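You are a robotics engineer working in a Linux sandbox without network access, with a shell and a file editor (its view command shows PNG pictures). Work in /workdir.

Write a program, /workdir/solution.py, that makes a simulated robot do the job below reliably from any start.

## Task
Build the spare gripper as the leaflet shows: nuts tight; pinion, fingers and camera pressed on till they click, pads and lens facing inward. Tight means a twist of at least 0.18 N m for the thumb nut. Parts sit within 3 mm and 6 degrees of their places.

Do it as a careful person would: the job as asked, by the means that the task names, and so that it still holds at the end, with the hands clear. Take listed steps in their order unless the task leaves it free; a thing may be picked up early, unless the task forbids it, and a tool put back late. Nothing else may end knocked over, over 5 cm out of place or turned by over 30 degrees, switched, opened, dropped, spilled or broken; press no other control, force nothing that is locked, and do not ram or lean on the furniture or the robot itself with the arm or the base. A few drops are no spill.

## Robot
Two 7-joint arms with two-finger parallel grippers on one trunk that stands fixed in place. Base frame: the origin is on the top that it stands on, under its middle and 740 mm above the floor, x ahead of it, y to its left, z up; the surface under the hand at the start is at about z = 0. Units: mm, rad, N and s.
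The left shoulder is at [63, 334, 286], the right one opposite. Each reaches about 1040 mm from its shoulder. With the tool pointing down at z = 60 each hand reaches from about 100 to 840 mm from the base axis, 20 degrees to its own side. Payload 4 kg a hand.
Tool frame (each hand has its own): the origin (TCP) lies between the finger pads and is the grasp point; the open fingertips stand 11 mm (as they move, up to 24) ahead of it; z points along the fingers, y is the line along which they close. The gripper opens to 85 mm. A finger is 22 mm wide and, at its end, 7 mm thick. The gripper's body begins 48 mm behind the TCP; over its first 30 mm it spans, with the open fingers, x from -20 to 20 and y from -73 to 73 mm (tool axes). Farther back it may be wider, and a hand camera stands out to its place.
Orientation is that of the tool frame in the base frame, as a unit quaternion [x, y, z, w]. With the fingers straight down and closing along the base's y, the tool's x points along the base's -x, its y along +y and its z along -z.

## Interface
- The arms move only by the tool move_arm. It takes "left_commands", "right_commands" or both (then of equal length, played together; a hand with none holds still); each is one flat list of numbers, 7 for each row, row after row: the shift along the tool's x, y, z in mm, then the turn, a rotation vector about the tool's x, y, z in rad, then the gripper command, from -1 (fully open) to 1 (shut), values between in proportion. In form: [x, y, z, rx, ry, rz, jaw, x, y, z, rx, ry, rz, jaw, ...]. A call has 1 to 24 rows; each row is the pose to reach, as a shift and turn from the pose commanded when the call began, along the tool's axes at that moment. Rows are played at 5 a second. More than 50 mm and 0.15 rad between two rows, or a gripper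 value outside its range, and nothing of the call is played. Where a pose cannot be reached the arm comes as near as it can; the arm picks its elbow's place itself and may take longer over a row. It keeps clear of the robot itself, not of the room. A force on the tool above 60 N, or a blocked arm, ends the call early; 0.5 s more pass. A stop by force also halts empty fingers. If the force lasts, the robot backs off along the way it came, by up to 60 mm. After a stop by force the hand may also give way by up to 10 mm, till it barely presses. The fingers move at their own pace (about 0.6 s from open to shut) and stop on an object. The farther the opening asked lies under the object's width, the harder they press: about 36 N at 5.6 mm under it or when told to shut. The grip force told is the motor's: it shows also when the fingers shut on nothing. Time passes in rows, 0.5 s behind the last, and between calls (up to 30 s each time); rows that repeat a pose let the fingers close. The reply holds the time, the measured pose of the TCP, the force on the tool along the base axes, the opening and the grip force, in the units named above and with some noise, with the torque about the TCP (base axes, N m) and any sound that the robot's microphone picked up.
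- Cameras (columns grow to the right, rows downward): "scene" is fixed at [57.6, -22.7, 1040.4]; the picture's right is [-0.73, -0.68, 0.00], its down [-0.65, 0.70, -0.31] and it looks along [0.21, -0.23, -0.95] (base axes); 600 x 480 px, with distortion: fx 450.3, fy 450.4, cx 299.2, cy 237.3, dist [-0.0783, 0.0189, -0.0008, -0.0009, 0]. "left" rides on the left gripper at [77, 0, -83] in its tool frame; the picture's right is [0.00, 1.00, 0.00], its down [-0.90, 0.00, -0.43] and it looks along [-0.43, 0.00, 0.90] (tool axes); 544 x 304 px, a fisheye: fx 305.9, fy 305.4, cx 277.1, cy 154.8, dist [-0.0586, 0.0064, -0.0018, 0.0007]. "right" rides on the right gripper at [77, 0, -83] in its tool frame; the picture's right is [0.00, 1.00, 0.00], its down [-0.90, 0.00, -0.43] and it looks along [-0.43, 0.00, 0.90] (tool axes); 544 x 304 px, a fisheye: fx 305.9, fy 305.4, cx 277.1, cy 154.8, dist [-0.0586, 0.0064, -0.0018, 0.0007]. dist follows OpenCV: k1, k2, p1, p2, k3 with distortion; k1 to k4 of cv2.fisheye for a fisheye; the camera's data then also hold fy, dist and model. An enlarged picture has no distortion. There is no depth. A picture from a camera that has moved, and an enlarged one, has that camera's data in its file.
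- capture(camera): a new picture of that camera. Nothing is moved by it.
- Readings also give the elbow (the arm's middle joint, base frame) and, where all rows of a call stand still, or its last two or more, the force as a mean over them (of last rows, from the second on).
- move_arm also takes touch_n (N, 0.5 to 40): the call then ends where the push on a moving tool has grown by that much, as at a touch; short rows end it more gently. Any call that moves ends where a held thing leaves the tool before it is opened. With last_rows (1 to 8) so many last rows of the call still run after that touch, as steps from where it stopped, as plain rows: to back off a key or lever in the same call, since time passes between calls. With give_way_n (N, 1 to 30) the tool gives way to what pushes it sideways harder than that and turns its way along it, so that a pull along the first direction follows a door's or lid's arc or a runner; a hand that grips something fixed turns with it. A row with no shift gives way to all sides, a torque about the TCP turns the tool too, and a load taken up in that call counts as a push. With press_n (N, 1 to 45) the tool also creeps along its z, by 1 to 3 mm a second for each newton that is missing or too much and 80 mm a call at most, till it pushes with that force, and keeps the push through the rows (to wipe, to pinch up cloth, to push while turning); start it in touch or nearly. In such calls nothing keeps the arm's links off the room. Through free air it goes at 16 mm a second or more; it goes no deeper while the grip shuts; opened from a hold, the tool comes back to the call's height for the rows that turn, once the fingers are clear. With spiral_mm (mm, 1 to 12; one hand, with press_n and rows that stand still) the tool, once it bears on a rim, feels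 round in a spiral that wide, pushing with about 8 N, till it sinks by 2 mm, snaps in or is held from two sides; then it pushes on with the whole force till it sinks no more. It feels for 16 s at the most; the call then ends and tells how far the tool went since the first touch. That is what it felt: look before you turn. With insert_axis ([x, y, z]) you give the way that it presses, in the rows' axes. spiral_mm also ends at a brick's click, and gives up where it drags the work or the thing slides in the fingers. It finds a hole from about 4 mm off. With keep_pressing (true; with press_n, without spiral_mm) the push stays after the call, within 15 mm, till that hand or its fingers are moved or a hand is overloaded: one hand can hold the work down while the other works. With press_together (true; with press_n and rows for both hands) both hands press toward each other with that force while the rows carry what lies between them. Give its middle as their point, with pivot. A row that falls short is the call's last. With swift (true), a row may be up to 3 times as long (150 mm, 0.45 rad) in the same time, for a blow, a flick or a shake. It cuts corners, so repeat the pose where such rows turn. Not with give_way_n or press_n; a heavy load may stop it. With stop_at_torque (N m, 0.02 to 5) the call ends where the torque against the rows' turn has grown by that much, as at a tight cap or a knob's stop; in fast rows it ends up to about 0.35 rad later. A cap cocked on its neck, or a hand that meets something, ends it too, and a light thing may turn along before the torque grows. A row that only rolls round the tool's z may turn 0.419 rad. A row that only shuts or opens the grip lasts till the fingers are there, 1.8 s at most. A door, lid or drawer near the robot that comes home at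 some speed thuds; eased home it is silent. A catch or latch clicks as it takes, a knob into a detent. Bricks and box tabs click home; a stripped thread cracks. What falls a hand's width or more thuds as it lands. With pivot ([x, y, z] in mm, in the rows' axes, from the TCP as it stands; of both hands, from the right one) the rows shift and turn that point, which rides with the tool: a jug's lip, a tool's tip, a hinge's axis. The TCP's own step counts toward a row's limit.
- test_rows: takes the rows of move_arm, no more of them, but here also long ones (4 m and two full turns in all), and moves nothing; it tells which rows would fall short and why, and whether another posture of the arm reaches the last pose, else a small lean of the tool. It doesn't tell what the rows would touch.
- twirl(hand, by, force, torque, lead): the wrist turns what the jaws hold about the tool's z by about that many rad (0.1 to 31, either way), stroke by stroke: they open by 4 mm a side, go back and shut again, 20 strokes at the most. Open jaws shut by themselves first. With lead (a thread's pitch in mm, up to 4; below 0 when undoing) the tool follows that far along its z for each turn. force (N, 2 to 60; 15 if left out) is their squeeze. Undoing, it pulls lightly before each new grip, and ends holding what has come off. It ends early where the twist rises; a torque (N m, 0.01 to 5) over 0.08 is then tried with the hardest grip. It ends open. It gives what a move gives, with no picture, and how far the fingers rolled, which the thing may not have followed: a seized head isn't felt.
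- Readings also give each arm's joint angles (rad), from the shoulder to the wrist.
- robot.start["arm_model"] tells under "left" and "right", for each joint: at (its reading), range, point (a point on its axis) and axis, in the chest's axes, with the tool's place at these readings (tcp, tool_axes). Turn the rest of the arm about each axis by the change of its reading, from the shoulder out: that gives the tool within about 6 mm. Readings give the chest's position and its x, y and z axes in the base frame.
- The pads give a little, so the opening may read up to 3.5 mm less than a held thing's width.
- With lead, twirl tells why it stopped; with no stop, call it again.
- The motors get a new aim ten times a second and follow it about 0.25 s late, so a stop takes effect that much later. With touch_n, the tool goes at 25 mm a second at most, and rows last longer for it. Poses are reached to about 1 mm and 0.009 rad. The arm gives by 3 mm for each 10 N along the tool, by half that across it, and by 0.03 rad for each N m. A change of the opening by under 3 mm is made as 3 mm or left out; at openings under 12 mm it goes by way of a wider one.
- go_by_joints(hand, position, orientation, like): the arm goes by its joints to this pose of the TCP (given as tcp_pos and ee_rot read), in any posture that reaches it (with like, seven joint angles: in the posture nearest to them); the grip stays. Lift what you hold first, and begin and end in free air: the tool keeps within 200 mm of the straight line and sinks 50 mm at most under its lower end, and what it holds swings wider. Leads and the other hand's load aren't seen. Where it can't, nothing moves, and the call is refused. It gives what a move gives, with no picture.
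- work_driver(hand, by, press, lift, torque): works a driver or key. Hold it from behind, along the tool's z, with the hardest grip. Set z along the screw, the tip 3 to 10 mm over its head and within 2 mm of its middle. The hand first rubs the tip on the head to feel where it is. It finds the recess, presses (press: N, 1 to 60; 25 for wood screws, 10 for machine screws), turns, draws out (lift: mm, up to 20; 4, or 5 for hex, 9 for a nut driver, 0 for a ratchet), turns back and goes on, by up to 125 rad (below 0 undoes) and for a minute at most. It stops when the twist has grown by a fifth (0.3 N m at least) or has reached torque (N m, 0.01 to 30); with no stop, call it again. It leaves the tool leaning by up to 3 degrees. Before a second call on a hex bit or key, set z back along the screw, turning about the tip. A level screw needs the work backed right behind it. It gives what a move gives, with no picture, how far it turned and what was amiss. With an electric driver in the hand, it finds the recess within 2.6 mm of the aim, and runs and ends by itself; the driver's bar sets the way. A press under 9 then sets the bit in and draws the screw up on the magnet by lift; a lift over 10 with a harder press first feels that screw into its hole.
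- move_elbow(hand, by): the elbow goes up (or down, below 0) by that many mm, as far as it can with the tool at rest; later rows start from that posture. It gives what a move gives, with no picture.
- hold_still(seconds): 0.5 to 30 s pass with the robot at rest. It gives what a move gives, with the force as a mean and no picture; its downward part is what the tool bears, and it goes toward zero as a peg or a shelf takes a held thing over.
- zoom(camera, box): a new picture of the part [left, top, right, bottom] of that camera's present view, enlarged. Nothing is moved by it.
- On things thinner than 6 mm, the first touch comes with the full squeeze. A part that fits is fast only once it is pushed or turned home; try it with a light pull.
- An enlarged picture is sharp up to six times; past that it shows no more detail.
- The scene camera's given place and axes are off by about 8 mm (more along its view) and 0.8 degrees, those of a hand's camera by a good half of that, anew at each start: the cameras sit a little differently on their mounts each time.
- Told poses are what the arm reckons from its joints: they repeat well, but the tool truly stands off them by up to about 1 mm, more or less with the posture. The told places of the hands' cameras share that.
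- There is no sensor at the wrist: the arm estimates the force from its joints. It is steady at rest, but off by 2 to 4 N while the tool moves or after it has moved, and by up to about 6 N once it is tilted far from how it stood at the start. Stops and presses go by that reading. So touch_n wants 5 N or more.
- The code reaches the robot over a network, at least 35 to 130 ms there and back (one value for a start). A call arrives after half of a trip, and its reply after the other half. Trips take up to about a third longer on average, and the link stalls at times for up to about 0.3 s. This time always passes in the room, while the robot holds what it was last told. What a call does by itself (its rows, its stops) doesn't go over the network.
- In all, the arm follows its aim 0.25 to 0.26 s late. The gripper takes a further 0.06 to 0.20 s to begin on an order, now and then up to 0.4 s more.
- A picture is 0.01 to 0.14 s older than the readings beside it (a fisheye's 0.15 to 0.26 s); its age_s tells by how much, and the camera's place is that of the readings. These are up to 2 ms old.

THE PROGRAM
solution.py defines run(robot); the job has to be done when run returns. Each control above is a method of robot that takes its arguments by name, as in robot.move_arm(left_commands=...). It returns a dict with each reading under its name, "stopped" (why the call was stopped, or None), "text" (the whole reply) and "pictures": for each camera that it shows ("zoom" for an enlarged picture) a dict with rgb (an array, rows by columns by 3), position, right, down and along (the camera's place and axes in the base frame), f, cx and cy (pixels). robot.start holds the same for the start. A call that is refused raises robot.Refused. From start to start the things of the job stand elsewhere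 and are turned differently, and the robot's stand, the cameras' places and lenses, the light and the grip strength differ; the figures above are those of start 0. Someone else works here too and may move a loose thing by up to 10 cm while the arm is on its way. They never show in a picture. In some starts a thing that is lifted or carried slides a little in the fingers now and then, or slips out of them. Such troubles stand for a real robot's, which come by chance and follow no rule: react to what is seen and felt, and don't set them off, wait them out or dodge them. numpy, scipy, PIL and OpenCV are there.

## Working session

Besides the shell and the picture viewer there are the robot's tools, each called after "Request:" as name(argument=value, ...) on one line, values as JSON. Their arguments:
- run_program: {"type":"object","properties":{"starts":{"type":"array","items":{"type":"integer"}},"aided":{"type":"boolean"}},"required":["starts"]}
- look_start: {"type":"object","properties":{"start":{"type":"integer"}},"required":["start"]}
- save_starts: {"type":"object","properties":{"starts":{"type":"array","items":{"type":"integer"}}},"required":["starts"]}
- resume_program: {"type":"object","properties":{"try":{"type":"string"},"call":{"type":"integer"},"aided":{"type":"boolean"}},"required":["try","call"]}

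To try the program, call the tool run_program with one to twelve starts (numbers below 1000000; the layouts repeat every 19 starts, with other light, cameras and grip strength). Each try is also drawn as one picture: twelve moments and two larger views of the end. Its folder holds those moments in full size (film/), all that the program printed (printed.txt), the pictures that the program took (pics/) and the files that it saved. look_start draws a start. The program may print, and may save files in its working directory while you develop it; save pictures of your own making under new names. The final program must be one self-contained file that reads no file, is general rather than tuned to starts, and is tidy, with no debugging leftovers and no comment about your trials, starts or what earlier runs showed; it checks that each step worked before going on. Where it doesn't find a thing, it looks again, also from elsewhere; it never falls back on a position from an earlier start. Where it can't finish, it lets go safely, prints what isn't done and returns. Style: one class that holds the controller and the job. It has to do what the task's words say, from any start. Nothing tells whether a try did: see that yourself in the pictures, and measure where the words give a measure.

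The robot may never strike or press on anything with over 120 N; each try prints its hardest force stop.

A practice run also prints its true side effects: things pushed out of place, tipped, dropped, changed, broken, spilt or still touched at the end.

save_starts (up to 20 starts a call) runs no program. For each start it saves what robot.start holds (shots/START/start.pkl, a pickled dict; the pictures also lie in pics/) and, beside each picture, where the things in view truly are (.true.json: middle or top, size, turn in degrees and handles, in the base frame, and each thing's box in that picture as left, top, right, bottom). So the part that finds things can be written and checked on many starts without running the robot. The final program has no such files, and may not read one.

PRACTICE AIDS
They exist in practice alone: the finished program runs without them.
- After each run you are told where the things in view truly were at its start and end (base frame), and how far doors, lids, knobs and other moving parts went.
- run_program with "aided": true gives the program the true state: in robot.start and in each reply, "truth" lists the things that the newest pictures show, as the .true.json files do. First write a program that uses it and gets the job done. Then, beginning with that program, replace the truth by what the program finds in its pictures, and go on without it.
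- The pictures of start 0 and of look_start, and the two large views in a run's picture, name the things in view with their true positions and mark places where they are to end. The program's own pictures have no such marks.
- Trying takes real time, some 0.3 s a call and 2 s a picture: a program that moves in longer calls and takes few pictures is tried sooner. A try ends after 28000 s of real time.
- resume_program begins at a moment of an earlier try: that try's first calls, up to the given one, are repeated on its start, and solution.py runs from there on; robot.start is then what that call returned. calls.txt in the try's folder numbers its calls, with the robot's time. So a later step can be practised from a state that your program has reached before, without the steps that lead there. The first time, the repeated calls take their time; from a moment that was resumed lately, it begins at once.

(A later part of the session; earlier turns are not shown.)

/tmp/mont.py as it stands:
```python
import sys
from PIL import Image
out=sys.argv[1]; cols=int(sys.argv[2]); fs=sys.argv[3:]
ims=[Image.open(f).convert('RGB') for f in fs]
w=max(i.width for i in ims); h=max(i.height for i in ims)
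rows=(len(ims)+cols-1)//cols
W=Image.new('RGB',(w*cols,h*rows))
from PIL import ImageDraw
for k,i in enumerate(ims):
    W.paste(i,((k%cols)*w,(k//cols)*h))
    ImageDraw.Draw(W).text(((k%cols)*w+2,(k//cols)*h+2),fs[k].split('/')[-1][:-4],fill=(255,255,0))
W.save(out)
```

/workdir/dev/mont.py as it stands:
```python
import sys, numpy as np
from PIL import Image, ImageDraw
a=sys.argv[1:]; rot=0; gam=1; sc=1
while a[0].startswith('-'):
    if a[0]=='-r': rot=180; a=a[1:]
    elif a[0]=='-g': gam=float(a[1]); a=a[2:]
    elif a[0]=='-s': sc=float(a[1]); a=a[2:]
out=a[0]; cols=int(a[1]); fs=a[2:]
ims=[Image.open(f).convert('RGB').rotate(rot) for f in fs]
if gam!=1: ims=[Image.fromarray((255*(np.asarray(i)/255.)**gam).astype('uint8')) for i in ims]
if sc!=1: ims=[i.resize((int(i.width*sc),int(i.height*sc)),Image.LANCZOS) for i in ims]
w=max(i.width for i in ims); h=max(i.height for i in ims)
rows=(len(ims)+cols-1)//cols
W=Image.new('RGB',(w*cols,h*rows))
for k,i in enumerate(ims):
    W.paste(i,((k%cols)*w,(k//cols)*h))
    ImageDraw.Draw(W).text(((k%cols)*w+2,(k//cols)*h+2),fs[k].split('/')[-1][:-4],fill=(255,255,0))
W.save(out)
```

Request:
run_program(starts=[4,8,14,16], aided=true)

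```text
start 4: the program ran to its end; ended at 136 s after 106 calls; force stops 0; side effects: none; picture: runs/006_start4/film.png
truly, at the start (base frame, mm): servo motor middle [405.0, 196.0, 15.0], turned 104.0 degrees; toothed rack middle [167.0, 113.0, 20.0], turned 28.0 degrees; toothed rack middle [457.0, -151.0, 16.0], turned 137.0 degrees; slotted cover middle [326.0, -270.0, 21.0], turned -91.0 degrees; camera bracket middle [257.0, -310.0, 47.0], turned -90.0 degrees; thumb nut middle [469.0, 84.0, 8.0], turned -121.0 degrees; gripper finger middle [359.0, -52.0, 16.0], turned -57.0 degrees; thumb nut middle [143.0, 223.0, 8.0], turned 28.0 degrees; gripper finger middle [162.0, 27.0, 16.0], turned 137.0 degrees; brass pinion middle [305.0, 211.0, 11.0], turned -178.0 degrees; wrist camera middle [99.0, -96.0, 15.0], turned -26.0 degrees; small peg board middle [262.0, 291.0, 79.0], turned 180.0 degrees; gripper leaflet middle [669.0, -88.0, 133.0], turned -92.0 degrees; gripper housing middle [249.0, -70.0, 47.0], turned -90.0 degrees; hexagon plug middle [301.0, 338.0, 18.0], turned -90.0 degrees; hexagon plug middle [301.0, 398.0, 18.0], turned -90.0 degrees
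truly, at the end (base frame, mm): servo motor middle [405.0, 196.0, 15.0], turned 104.0 degrees; toothed rack middle [167.0, 113.0, 20.0], turned 28.0 degrees; toothed rack middle [457.0, -151.0, 16.0], turned 137.0 degrees; slotted cover middle [326.0, -270.0, 21.0], turned -91.0 degrees; camera bracket middle [257.0, -310.0, 47.0], turned -90.0 degrees; thumb nut middle [469.0, 84.0, 8.0], turned -121.0 degrees; gripper finger middle [359.0, -52.0, 16.0], turned -57.0 degrees; thumb nut middle [143.0, 223.0, 8.0], turned 28.0 degrees; gripper finger middle [162.0, 27.0, 16.0], turned 137.0 degrees; brass pinion middle [305.0, 211.0, 11.0], turned -178.0 degrees; wrist camera middle [99.0, -96.0, 15.0], turned -26.0 degrees; small peg board middle [262.0, 291.0, 79.0], turned 180.0 degrees; hexagon plug middle [301.0, 398.0, 18.0], turned -90.0 degrees; hexagon plug middle [301.0, 338.0, 18.0], turned -90.0 degrees; hexagon plug middle [211.0, 398.0, 18.0], turned -90.0 degrees; hexagon plug middle [211.0, 338.0, 18.0], turned -90.0 degrees
 []
goto right [327.18 -70.   260.  ] -> [327.2, -69.5, 259.7] None [1.023, 0.367, 0.532, 1.639, -0.312, 1.422, -0.41] 4.25
move right [327.18 -70.   195.82] -> [327.4, -70.8, 195.3] None F [-1.7, 0.0, 0.0] w 85.1 0.81 []
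move right [327.4 -70.8 260. ] -> [326.8, -71.1, 261.3] None F [-0.9, -0.4, -0.9] w 85.1 0.52 []
goto right [ 313.06 -134.06  260.  ] -> [313.1, -134.7, 260.1] None [0.918, 0.183, 0.667, 1.913, -0.422, 1.29, -0.873] 0.88
move right [ 313.06 -134.06  188.45] -> [312.7, -133.8, 188.2] None F [-1.4, -0.3, -1.1] w 85.1 0.78 []
move right [ 312.7 -133.8  260. ] -> [313.0, -133.9, 260.5] None F [-0.9, -1.0, -2.8] w 85.1 0.54 []
goto right [313.06  -5.94 260.  ] -> [312.8, -5.8, 259.9] None [1.093, 0.545, 0.354, 1.356, -0.168, 1.614, 0.054] 1.49
move right [313.06  -5.94 188.45] -> [313.1, -5.5, 188.5] None F [-1.6, -0.3, 1.1] w 85.1 0.85 []
move right [313.1  -5.5 260. ] -> [313.1, -6.1, 260.3] None F [-0.3, 0.1, -0.1] w 85.1 0.53 []
goto right [ 249.  -160.6  260. ] -> [249.6, -160.6, 260.1] None [0.784, -0.209, 0.365, 2.253, -0.284, 0.963, -1.838] 2.5
move right [ 249.   -160.6   188.45] -> [247.9, -160.3, 188.2] None F [-0.5, 0.2, -0.2] w 85.1 0.76 []
move right [ 247.9 -160.3  260. ] -> [247.8, -161.0, 260.2] None F [-0.4, 0.3, -3.4] w 85.1 0.51 []
goto right [249.   20.6 260. ] -> [248.7, 20.9, 259.6] None [1.237, 0.48, 0.098, 1.438, 0.096, 1.532, 0.41] 3.41
move right [249.    20.6  188.45] -> [249.4, 20.3, 189.0] None F [-0.4, 0.7, 0.5] w 85.1 0.95 []
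move right [249.4  20.3 260. ] -> [248.4, 19.4, 260.0] None F [0.5, -0.4, -0.2] w 85.1 0.53 []
goto right [ 181.29 -109.09  260.  ] -> [180.8, -108.9, 259.7] None [1.37, -0.225, 0.068, 2.246, 0.241, 0.949, 2.239] 2.57
move right [ 181.29 -109.09  195.82] -> [181.1, -109.3, 196.7] None F [-0.3, -0.5, -0.1] w 85.1 0.83 []
move right [ 181.1 -109.3  260. ] -> [181.5, -109.5, 259.6] None F [-0.6, -0.6, -1.5] w 85.1 0.5 []
goto right [381.48 -70.   260.  ] -> [381.3, -70.7, 260.3] None [0.473, 0.733, 0.021, 1.161, -0.309, 1.874, -0.449] 3.49
move right [381.48 -70.   149.11] -> [381.4, -69.7, 148.7] None F [-1.6, -0.1, 0.0] w 85.1 0.84 []
move right [381.4 -69.7 300. ] -> [380.9, -69.7, 300.0] None F [-1.1, -0.7, -1.5] w 85.1 0.58 []
goto right [ 316.16 -420.    221.96] -> [315.9, -419.8, 222.0] None [-1.026, -0.236, -0.295, 2.459, -0.611, 0.653, 1.169] 2.35
grip 85 85.1 0.0
grip 70 70.4 0.0
grip 55 55.2 0.1
grip 40 40.3 0.1
grip 25 25.3 0.0
grip 10 10.4 0.1
grip 0 0.0 23.7
T 110.18945026397705

start 8: the program ran to its end; ended at 133 s after 106 calls; force stops 0; side effects: none; picture: runs/006_start8/film.png
truly, at the start (base frame, mm): servo motor middle [436.0, 28.0, 23.0], turned 92.0 degrees; toothed rack middle [411.0, -234.0, 16.0], turned -66.0 degrees; toothed rack middle [350.0, -46.0, 22.0], turned 88.0 degrees; slotted cover middle [324.0, -274.0, 21.0], turned -91.0 degrees; camera bracket middle [257.0, -310.0, 47.0], turned -90.0 degrees; thumb nut middle [412.0, -47.0, 8.0], turned -117.0 degrees; gripper finger middle [67.0, -213.0, 10.0], turned 167.0 degrees; thumb nut middle [143.0, 57.0, 11.0], turned 125.0 degrees; gripper finger middle [41.0, -109.0, 10.0], turned -24.0 degrees; brass pinion middle [175.0, 223.0, 10.0], turned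 -5.0 degrees; wrist camera middle [121.0, -162.0, 15.0], turned -64.0 degrees; gripper leaflet middle [594.0, 23.0, 133.0], turned -98.0 degrees; gripper housing middle [249.0, -70.0, 47.0], turned -90.0 degrees
truly, at the end (base frame, mm): servo motor middle [436.0, 28.0, 23.0], turned 92.0 degrees; toothed rack middle [411.0, -234.0, 16.0], turned -66.0 degrees; toothed rack middle [350.0, -46.0, 22.0], turned 88.0 degrees; slotted cover middle [324.0, -274.0, 21.0], turned -91.0 degrees; camera bracket middle [257.0, -310.0, 47.0], turned -90.0 degrees; thumb nut middle [412.0, -47.0, 8.0], turned -117.0 degrees; gripper finger middle [67.0, -213.0, 10.0], turned 167.0 degrees; thumb nut middle [143.0, 57.0, 11.0], turned 125.0 degrees; gripper finger middle [41.0, -109.0, 10.0], turned -24.0 degrees; brass pinion middle [175.0, 223.0, 10.0], turned -5.0 degrees; wrist camera middle [121.0, -162.0, 15.0], turned -64.0 degrees; small peg board middle [262.0, 291.0, 79.0], turned 180.0 degrees; hexagon plug middle [301.0, 398.0, 18.0], turned -90.0 degrees; hexagon plug middle [301.0, 338.0, 18.0], turned -90.0 degrees; hexagon plug middle [211.0, 398.0, 18.0], turned -90.0 degrees; hexagon plug middle [211.0, 338.0, 18.0], turned -90.0 degrees
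1] w 85.2 0.46 []
goto right [327.18 -70.   260.  ] -> [327.0, -70.4, 260.1] None [0.895, 0.351, 0.353, 1.635, -0.258, 1.405, -0.476] 4.79
move right [327.18 -70.   195.82] -> [327.4, -69.9, 195.5] None F [0.1, -1.0, -0.2] w 85.2 0.85 []
move right [327.4 -69.9 260. ] -> [327.6, -69.5, 260.6] None F [1.2, 2.2, -2.2] w 85.2 0.74 []
goto right [ 313.06 -134.06  260.  ] -> [312.9, -134.7, 259.6] None [0.77, 0.175, 0.49, 1.909, -0.4, 1.274, -0.908] 1.08
move right [ 313.06 -134.06  188.45] -> [313.3, -134.1, 188.3] None F [1.8, 0.7, 0.1] w 85.2 0.95 []
move right [ 313.3 -134.1  260. ] -> [313.3, -134.2, 260.9] None F [2.3, 0.4, -0.3] w 85.2 0.49 []
goto right [313.06  -5.94 260.  ] -> [313.3, -5.8, 259.4] None [1.012, 0.536, 0.216, 1.353, -0.115, 1.604, -0.003] 1.42
move right [313.06  -5.94 188.45] -> [312.0, -5.6, 188.4] None F [-0.6, -0.4, 0.2] w 85.2 0.91 []
move right [312.   -5.6 260. ] -> [312.8, -6.8, 260.8] None F [0.1, 0.5, -0.5] w 85.2 0.5 []
goto right [ 249.  -160.6  260. ] -> [248.7, -160.3, 260.3] None [0.726, -0.208, 0.319, 2.255, -0.304, 0.967, -1.819] 2.45
move right [ 249.   -160.6   188.45] -> [248.9, -161.3, 188.6] None F [2.1, 0.6, 0.0] w 85.2 0.88 []
move right [ 248.9 -161.3  260. ] -> [248.8, -161.3, 259.5] None F [1.2, -0.8, 0.1] w 85.2 0.44 []
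goto right [249.   20.6 260. ] -> [249.3, 20.6, 260.4] None [1.189, 0.483, 0.026, 1.431, 0.117, 1.541, 0.382] 3.02
move right [249.    20.6  188.45] -> [248.8, 20.4, 188.3] None F [-0.3, 1.1, -0.6] w 85.2 0.9 []
move right [248.8  20.4 260. ] -> [247.9, 20.3, 259.9] None F [-0.1, 0.6, -0.8] w 85.2 0.47 []
goto right [ 181.29 -109.09  260.  ] -> [181.0, -109.1, 260.4] None [1.299, -0.225, 0.019, 2.243, 0.216, 0.949, 2.274] 2.54
move right [ 181.29 -109.09  195.82] -> [181.9, -109.8, 195.9] None F [1.6, -0.4, 1.0] w 85.2 0.76 []
move right [ 181.9 -109.8  260. ] -> [181.2, -109.2, 259.5] None F [3.8, 1.9, 0.2] w 85.2 0.47 []
goto right [381.48 -70.   260.  ] -> [381.7, -70.0, 260.0] None [0.553, 0.737, 0.183, 1.162, -0.379, 1.901, -0.379] 3.29
move right [381.48 -70.   149.11] -> [381.1, -69.7, 149.0] None F [-0.7, -1.7, 0.5] w 85.2 0.95 []
move right [381.1 -69.7 300. ] -> [380.3, -70.0, 300.5] None F [0.1, -1.3, 0.1] w 85.2 0.66 []
goto right [ 316.16 -420.    221.96] -> [315.7, -420.1, 221.8] None [-1.087, -0.237, -0.333, 2.459, -0.639, 0.667, 1.215] 2.25
grip 85 85.2 0.0
grip 70 70.5 0.0
grip 55 55.2 0.0
grip 40 40.5 0.1
grip 25 25.2 0.0
grip 10 10.5 0.0
grip 0 0.0 23.1
T 107.78272700309753

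start 14: the program ran to its end; ended at 134 s after 106 calls; force stops 0; side effects: none; picture: runs/006_start14/film.png
truly, at the start (base frame, mm): servo motor middle [466.0, -159.0, 23.0], turned -30.0 degrees; toothed rack middle [452.0, 55.0, 16.0], turned -4.0 degrees; toothed rack middle [443.0, 207.0, 16.0], turned -65.0 degrees; slotted cover middle [313.0, -260.0, 21.0], turned -90.0 degrees; camera bracket middle [257.0, -310.0, 47.0], turned -90.0 degrees; thumb nut middle [401.0, -43.0, 8.0], turned 89.0 degrees; gripper finger middle [200.0, -392.0, 10.0], turned -164.0 degrees; thumb nut middle [57.0, 123.0, 8.0], turned 83.0 degrees; gripper finger middle [147.0, -149.0, 15.0], turned 14.0 degrees; brass pinion middle [77.0, -70.0, 5.0], turned -143.0 degrees; wrist camera middle [226.0, -250.0, 21.0], turned 56.0 degrees; gripper leaflet middle [617.0, -129.0, 133.0], turned -90.0 degrees; gripper housing middle [249.0, -70.0, 47.0], turned -90.0 degrees
truly, at the end (base frame, mm): servo motor middle [466.0, -159.0, 23.0], turned -30.0 degrees; toothed rack middle [452.0, 55.0, 16.0], turned -4.0 degrees; toothed rack middle [443.0, 207.0, 16.0], turned -65.0 degrees; slotted cover middle [313.0, -260.0, 21.0], turned -90.0 degrees; camera bracket middle [257.0, -310.0, 47.0], turned -90.0 degrees; thumb nut middle [401.0, -43.0, 8.0], turned 89.0 degrees; gripper finger middle [200.0, -392.0, 10.0], turned -164.0 degrees; thumb nut middle [57.0, 123.0, 8.0], turned 83.0 degrees; gripper finger middle [147.0, -149.0, 15.0], turned 14.0 degrees; brass pinion middle [77.0, -70.0, 5.0], turned -143.0 degrees; wrist camera middle [226.0, -250.0, 21.0], turned 56.0 degrees; small peg board middle [262.0, 291.0, 79.0], turned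 180.0 degrees; hexagon plug middle [301.0, 398.0, 18.0], turned -90.0 degrees; hexagon plug middle [301.0, 338.0, 18.0], turned -90.0 degrees; hexagon plug middle [211.0, 398.0, 18.0], turned -90.0 degrees; hexagon plug middle [211.0, 338.0, 18.0], turned -90.0 degrees
0.61 []
goto right [327.18 -70.   260.  ] -> [327.7, -70.4, 259.8] None [0.744, 0.346, 0.143, 1.628, -0.195, 1.388, -0.548] 4.11
move right [327.18 -70.   195.82] -> [326.7, -69.8, 195.7] None F [0.8, -0.1, -0.3] w 85.2 0.82 []
move right [326.7 -69.8 260. ] -> [326.7, -69.9, 260.8] None F [0.4, -1.0, -1.2] w 85.2 0.57 []
goto right [ 313.06 -134.06  260.  ] -> [312.7, -134.6, 260.2] None [0.6, 0.166, 0.29, 1.904, -0.372, 1.26, -0.953] 1.01
move right [ 313.06 -134.06  188.45] -> [312.9, -134.5, 188.3] None F [-0.9, -1.4, 0.6] w 85.2 0.88 []
move right [ 312.9 -134.5  260. ] -> [313.0, -134.3, 260.3] None F [0.7, -0.5, -0.3] w 85.2 0.48 []
goto right [313.06  -5.94 260.  ] -> [312.8, -5.7, 260.1] None [0.92, 0.534, 0.065, 1.347, -0.058, 1.602, -0.065] 1.34
move right [313.06  -5.94 188.45] -> [313.1, -6.7, 188.2] None F [-0.6, -1.7, -0.4] w 85.2 0.76 []
move right [313.1  -6.7 260. ] -> [313.3, -6.2, 261.0] None F [0.2, -0.6, -0.7] w 85.2 0.58 []
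goto right [ 249.  -160.6  260. ] -> [249.0, -160.6, 260.1] None [0.625, -0.197, 0.241, 2.251, -0.326, 0.976, -1.785] 2.47
move right [ 249.   -160.6   188.45] -> [249.2, -160.4, 187.9] None F [-0.6, -0.7, 1.4] w 85.2 0.94 []
move right [ 249.2 -160.4  260. ] -> [247.7, -161.2, 260.4] None F [-1.0, 0.7, -1.1] w 85.2 0.46 []
goto right [249.   20.6 260. ] -> [249.0, 20.3, 260.2] None [1.154, 0.485, -0.03, 1.431, 0.14, 1.543, 0.363] 2.73
move right [249.    20.6  188.45] -> [249.2, 20.6, 188.0] None F [0.2, 1.7, 0.2] w 85.2 0.82 []
move right [249.2  20.6 260. ] -> [248.5, 20.6, 260.2] None F [-0.3, -0.2, -1.1] w 85.2 0.46 []
goto right [ 181.29 -109.09  260.  ] -> [181.2, -108.9, 259.4] None [1.26, -0.223, -0.01, 2.244, 0.208, 0.941, 2.286] 2.57
move right [ 181.29 -109.09  195.82] -> [181.3, -109.9, 196.8] None F [-2.2, 0.7, 1.5] w 85.2 0.76 []
move right [ 181.3 -109.9  260. ] -> [181.4, -109.2, 259.4] None F [-0.9, 1.3, -0.5] w 85.2 0.48 []
goto right [381.48 -70.   260.  ] -> [381.4, -69.7, 260.3] None [0.534, 0.735, 0.143, 1.162, -0.363, 1.894, -0.393] 3.36
move right [381.48 -70.   149.11] -> [381.2, -70.4, 148.1] None F [3.3, -1.8, -0.4] w 85.2 0.82 []
move right [381.2 -70.4 300. ] -> [381.4, -71.4, 301.0] None F [2.9, -0.4, -1.4] w 85.2 0.62 []
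goto right [ 316.16 -420.    221.96] -> [315.8, -420.3, 221.6] None [-1.089, -0.234, -0.342, 2.454, -0.628, 0.667, 1.196] 2.32
grip 85 85.2 0.0
grip 70 70.0 0.2
grip 55 55.3 0.0
grip 40 40.5 0.1
grip 25 25.2 0.1
grip 10 10.4 0.0
grip 0 0.0 23.0
T 108.14734625816345

start 16: the program ran to its end; ended at 131 s after 106 calls; force stops 0; side effects: none; picture: runs/006_start16/film.png
truly, at the start (base frame, mm): servo motor middle [440.0, -65.0, 23.0], turned 64.0 degrees; toothed rack middle [254.0, 111.0, 22.0], turned 64.0 degrees; toothed rack middle [438.0, 151.0, 16.0], turned -132.0 degrees; slotted cover middle [337.0, -260.0, 21.0], turned -90.0 degrees; camera bracket middle [257.0, -310.0, 47.0], turned -90.0 degrees; thumb nut middle [122.0, 13.0, 8.0], turned -18.0 degrees; gripper finger middle [132.0, -129.0, 14.0], turned -63.0 degrees; thumb nut middle [408.0, 274.0, 8.0], turned -81.0 degrees; gripper finger middle [211.0, -257.0, 16.0], turned 70.0 degrees; brass pinion middle [472.0, 49.0, 5.0], turned -170.0 degrees; wrist camera middle [173.0, -434.0, 15.0], turned -165.0 degrees; gripper leaflet middle [625.0, -18.0, 133.0], turned -89.0 degrees; gripper housing middle [249.0, -70.0, 47.0], turned -90.0 degrees
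truly, at the end (base frame, mm): servo motor middle [440.0, -65.0, 23.0], turned 64.0 degrees; toothed rack middle [254.0, 111.0, 22.0], turned 64.0 degrees; toothed rack middle [438.0, 151.0, 16.0], turned -132.0 degrees; slotted cover middle [337.0, -260.0, 21.0], turned -90.0 degrees; camera bracket middle [257.0, -310.0, 47.0], turned -90.0 degrees; thumb nut middle [122.0, 13.0, 8.0], turned -18.0 degrees; gripper finger middle [132.0, -129.0, 14.0], turned -63.0 degrees; thumb nut middle [408.0, 274.0, 8.0], turned -81.0 degrees; gripper finger middle [211.0, -257.0, 16.0], turned 70.0 degrees; brass pinion middle [472.0, 49.0, 5.0], turned -170.0 degrees; wrist camera middle [173.0, -434.0, 15.0], turned -165.0 degrees; small peg board middle [262.0, 291.0, 79.0], turned 180.0 degrees; hexagon plug middle [301.0, 398.0, 18.0], turned -90.0 degrees; hexagon plug middle [301.0, 338.0, 18.0], turned -90.0 degrees; hexagon plug middle [211.0, 398.0, 18.0], turned -90.0 degrees; hexagon plug middle [211.0, 338.0, 18.0], turned -90.0 degrees
] w 85.3 0.57 []
goto right [327.18 -70.   260.  ] -> [326.9, -70.1, 259.8] None [0.723, 0.34, 0.108, 1.634, -0.185, 1.377, -0.56] 3.85
move right [327.18 -70.   195.82] -> [327.2, -70.6, 195.5] None F [-0.4, 0.6, 1.3] w 85.3 0.75 []
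move right [327.2 -70.6 260. ] -> [326.9, -70.4, 261.3] None F [-0.2, 0.4, -0.5] w 85.3 0.48 []
goto right [ 313.06 -134.06  260.  ] -> [312.9, -134.3, 260.0] None [0.574, 0.166, 0.255, 1.902, -0.365, 1.255, -0.965] 0.93
move right [ 313.06 -134.06  188.45] -> [312.4, -134.2, 188.5] None F [-0.5, 0.3, 1.8] w 85.3 0.88 []
move right [ 312.4 -134.2  260. ] -> [313.1, -134.1, 259.7] None F [-0.5, 0.2, -0.1] w 85.3 0.5 []
goto right [313.06  -5.94 260.  ] -> [312.9, -6.2, 260.0] None [0.892, 0.536, 0.017, 1.344, -0.037, 1.602, -0.091] 1.36
move right [313.06  -5.94 188.45] -> [313.7, -5.7, 188.7] None F [-0.2, -0.4, 0.8] w 85.3 0.78 []
move right [313.7  -5.7 260. ] -> [313.4, -5.7, 259.9] None F [0.5, 0.3, -0.6] w 85.3 0.5 []
goto right [ 249.  -160.6  260. ] -> [249.2, -160.3, 260.1] None [0.6, -0.197, 0.215, 2.25, -0.326, 0.976, -1.789] 2.53
move right [ 249.   -160.6   188.45] -> [249.3, -160.0, 188.4] None F [-1.2, 0.2, 1.3] w 85.3 0.81 []
move right [ 249.3 -160.   260. ] -> [247.8, -161.2, 260.3] None F [-0.2, 0.2, 0.3] w 85.3 0.52 []
goto right [249.   20.6 260. ] -> [249.3, 20.5, 260.6] None [1.155, 0.487, -0.026, 1.426, 0.138, 1.548, 0.363] 2.71
move right [249.    20.6  188.45] -> [249.0, 20.4, 187.8] None F [-0.1, -0.4, -0.6] w 85.3 0.83 []
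move right [249.   20.4 260. ] -> [248.3, 20.6, 260.5] None F [1.1, -0.4, -1.4] w 85.3 0.5 []
goto right [ 181.29 -109.09  260.  ] -> [181.1, -109.1, 260.2] None [1.239, -0.222, -0.03, 2.239, 0.204, 0.946, 2.29] 2.68
move right [ 181.29 -109.09  195.82] -> [181.7, -108.9, 195.1] None F [0.6, 0.0, 1.4] w 85.3 0.88 []
move right [ 181.7 -108.9  260. ] -> [181.3, -109.1, 260.6] None F [0.9, -0.7, -0.6] w 85.3 0.47 []
goto right [381.48 -70.   260.  ] -> [381.5, -69.7, 259.6] None [0.532, 0.733, 0.136, 1.164, -0.358, 1.888, -0.398] 3.42
move right [381.48 -70.   149.11] -> [381.4, -70.7, 149.1] None F [-0.4, 1.0, 1.2] w 85.3 0.85 []
move right [381.4 -70.7 300. ] -> [379.9, -70.7, 300.9] None F [-0.3, 0.9, -0.7] w 85.3 0.58 []
goto right [ 316.16 -420.    221.96] -> [315.6, -419.8, 221.8] None [-1.033, -0.234, -0.298, 2.459, -0.616, 0.656, 1.18] 2.19
grip 85 85.3 0.1
grip 70 70.0 0.1
grip 55 55.1 0.1
grip 40 40.1 0.1
grip 25 25.2 0.0
grip 10 9.9 0.0
grip 0 0.0 21.0
T 105.20342540740967
```

```bash
cd /workdir; tail -qn1 runs/00[6-9]*/printed.txt; grep -E "skip|refus|no ik" runs/00[6-9]*/printed.txt
```

```text
T 108.14734625816345
T 105.20342540740967
T 110.18945026397705
T 107.78272700309753
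```

```bash
cd /workdir; ls runs/006_start16/pics/*.png | xargs -n1 basename | tr '\n' ' '; Z=($(ls runs/006_start16/pics/*zoom.png)); python3 dev/mont.py -r -g 0.6 /tmp/a.png 3 ${Z[4]} ${Z[5]} ${Z[6]} ${Z[7]} ${Z[11]} ${Z[13]} ${Z[14]} ${Z[16]} ${Z[17]}
```

```text
000_left.png 000_right.png 000_scene.png 006_zoom.png 012_zoom.png 018_zoom.png 024_zoom.png 030_zoom.png 031_zoom.png 037_zoom.png 038_zoom.png 044_zoom.png 045_zoom.png 051_zoom.png 052_zoom.png 058_zoom.png 059_zoom.png 065_zoom.png 066_zoom.png 072_zoom.png 073_zoom.png 079_right.png 080_zoom.png 081_zoom.png 082_zoom.png 085_right.png 086_zoom.png 087_zoom.png 088_zoom.png 092_right.png 093_zoom.png 094_zoom.png 095_zoom.png 098_right.png 099_zoom.png 100_zoom.png 101_zoom.png 104_right.png 105_zoom.png 106_zoom.png 107_zoom.png 111_right.png 112_zoom.png 113_zoom.png 114_zoom.png 117_right.png 118_zoom.png 119_zoom.png 120_zoom.png 
```

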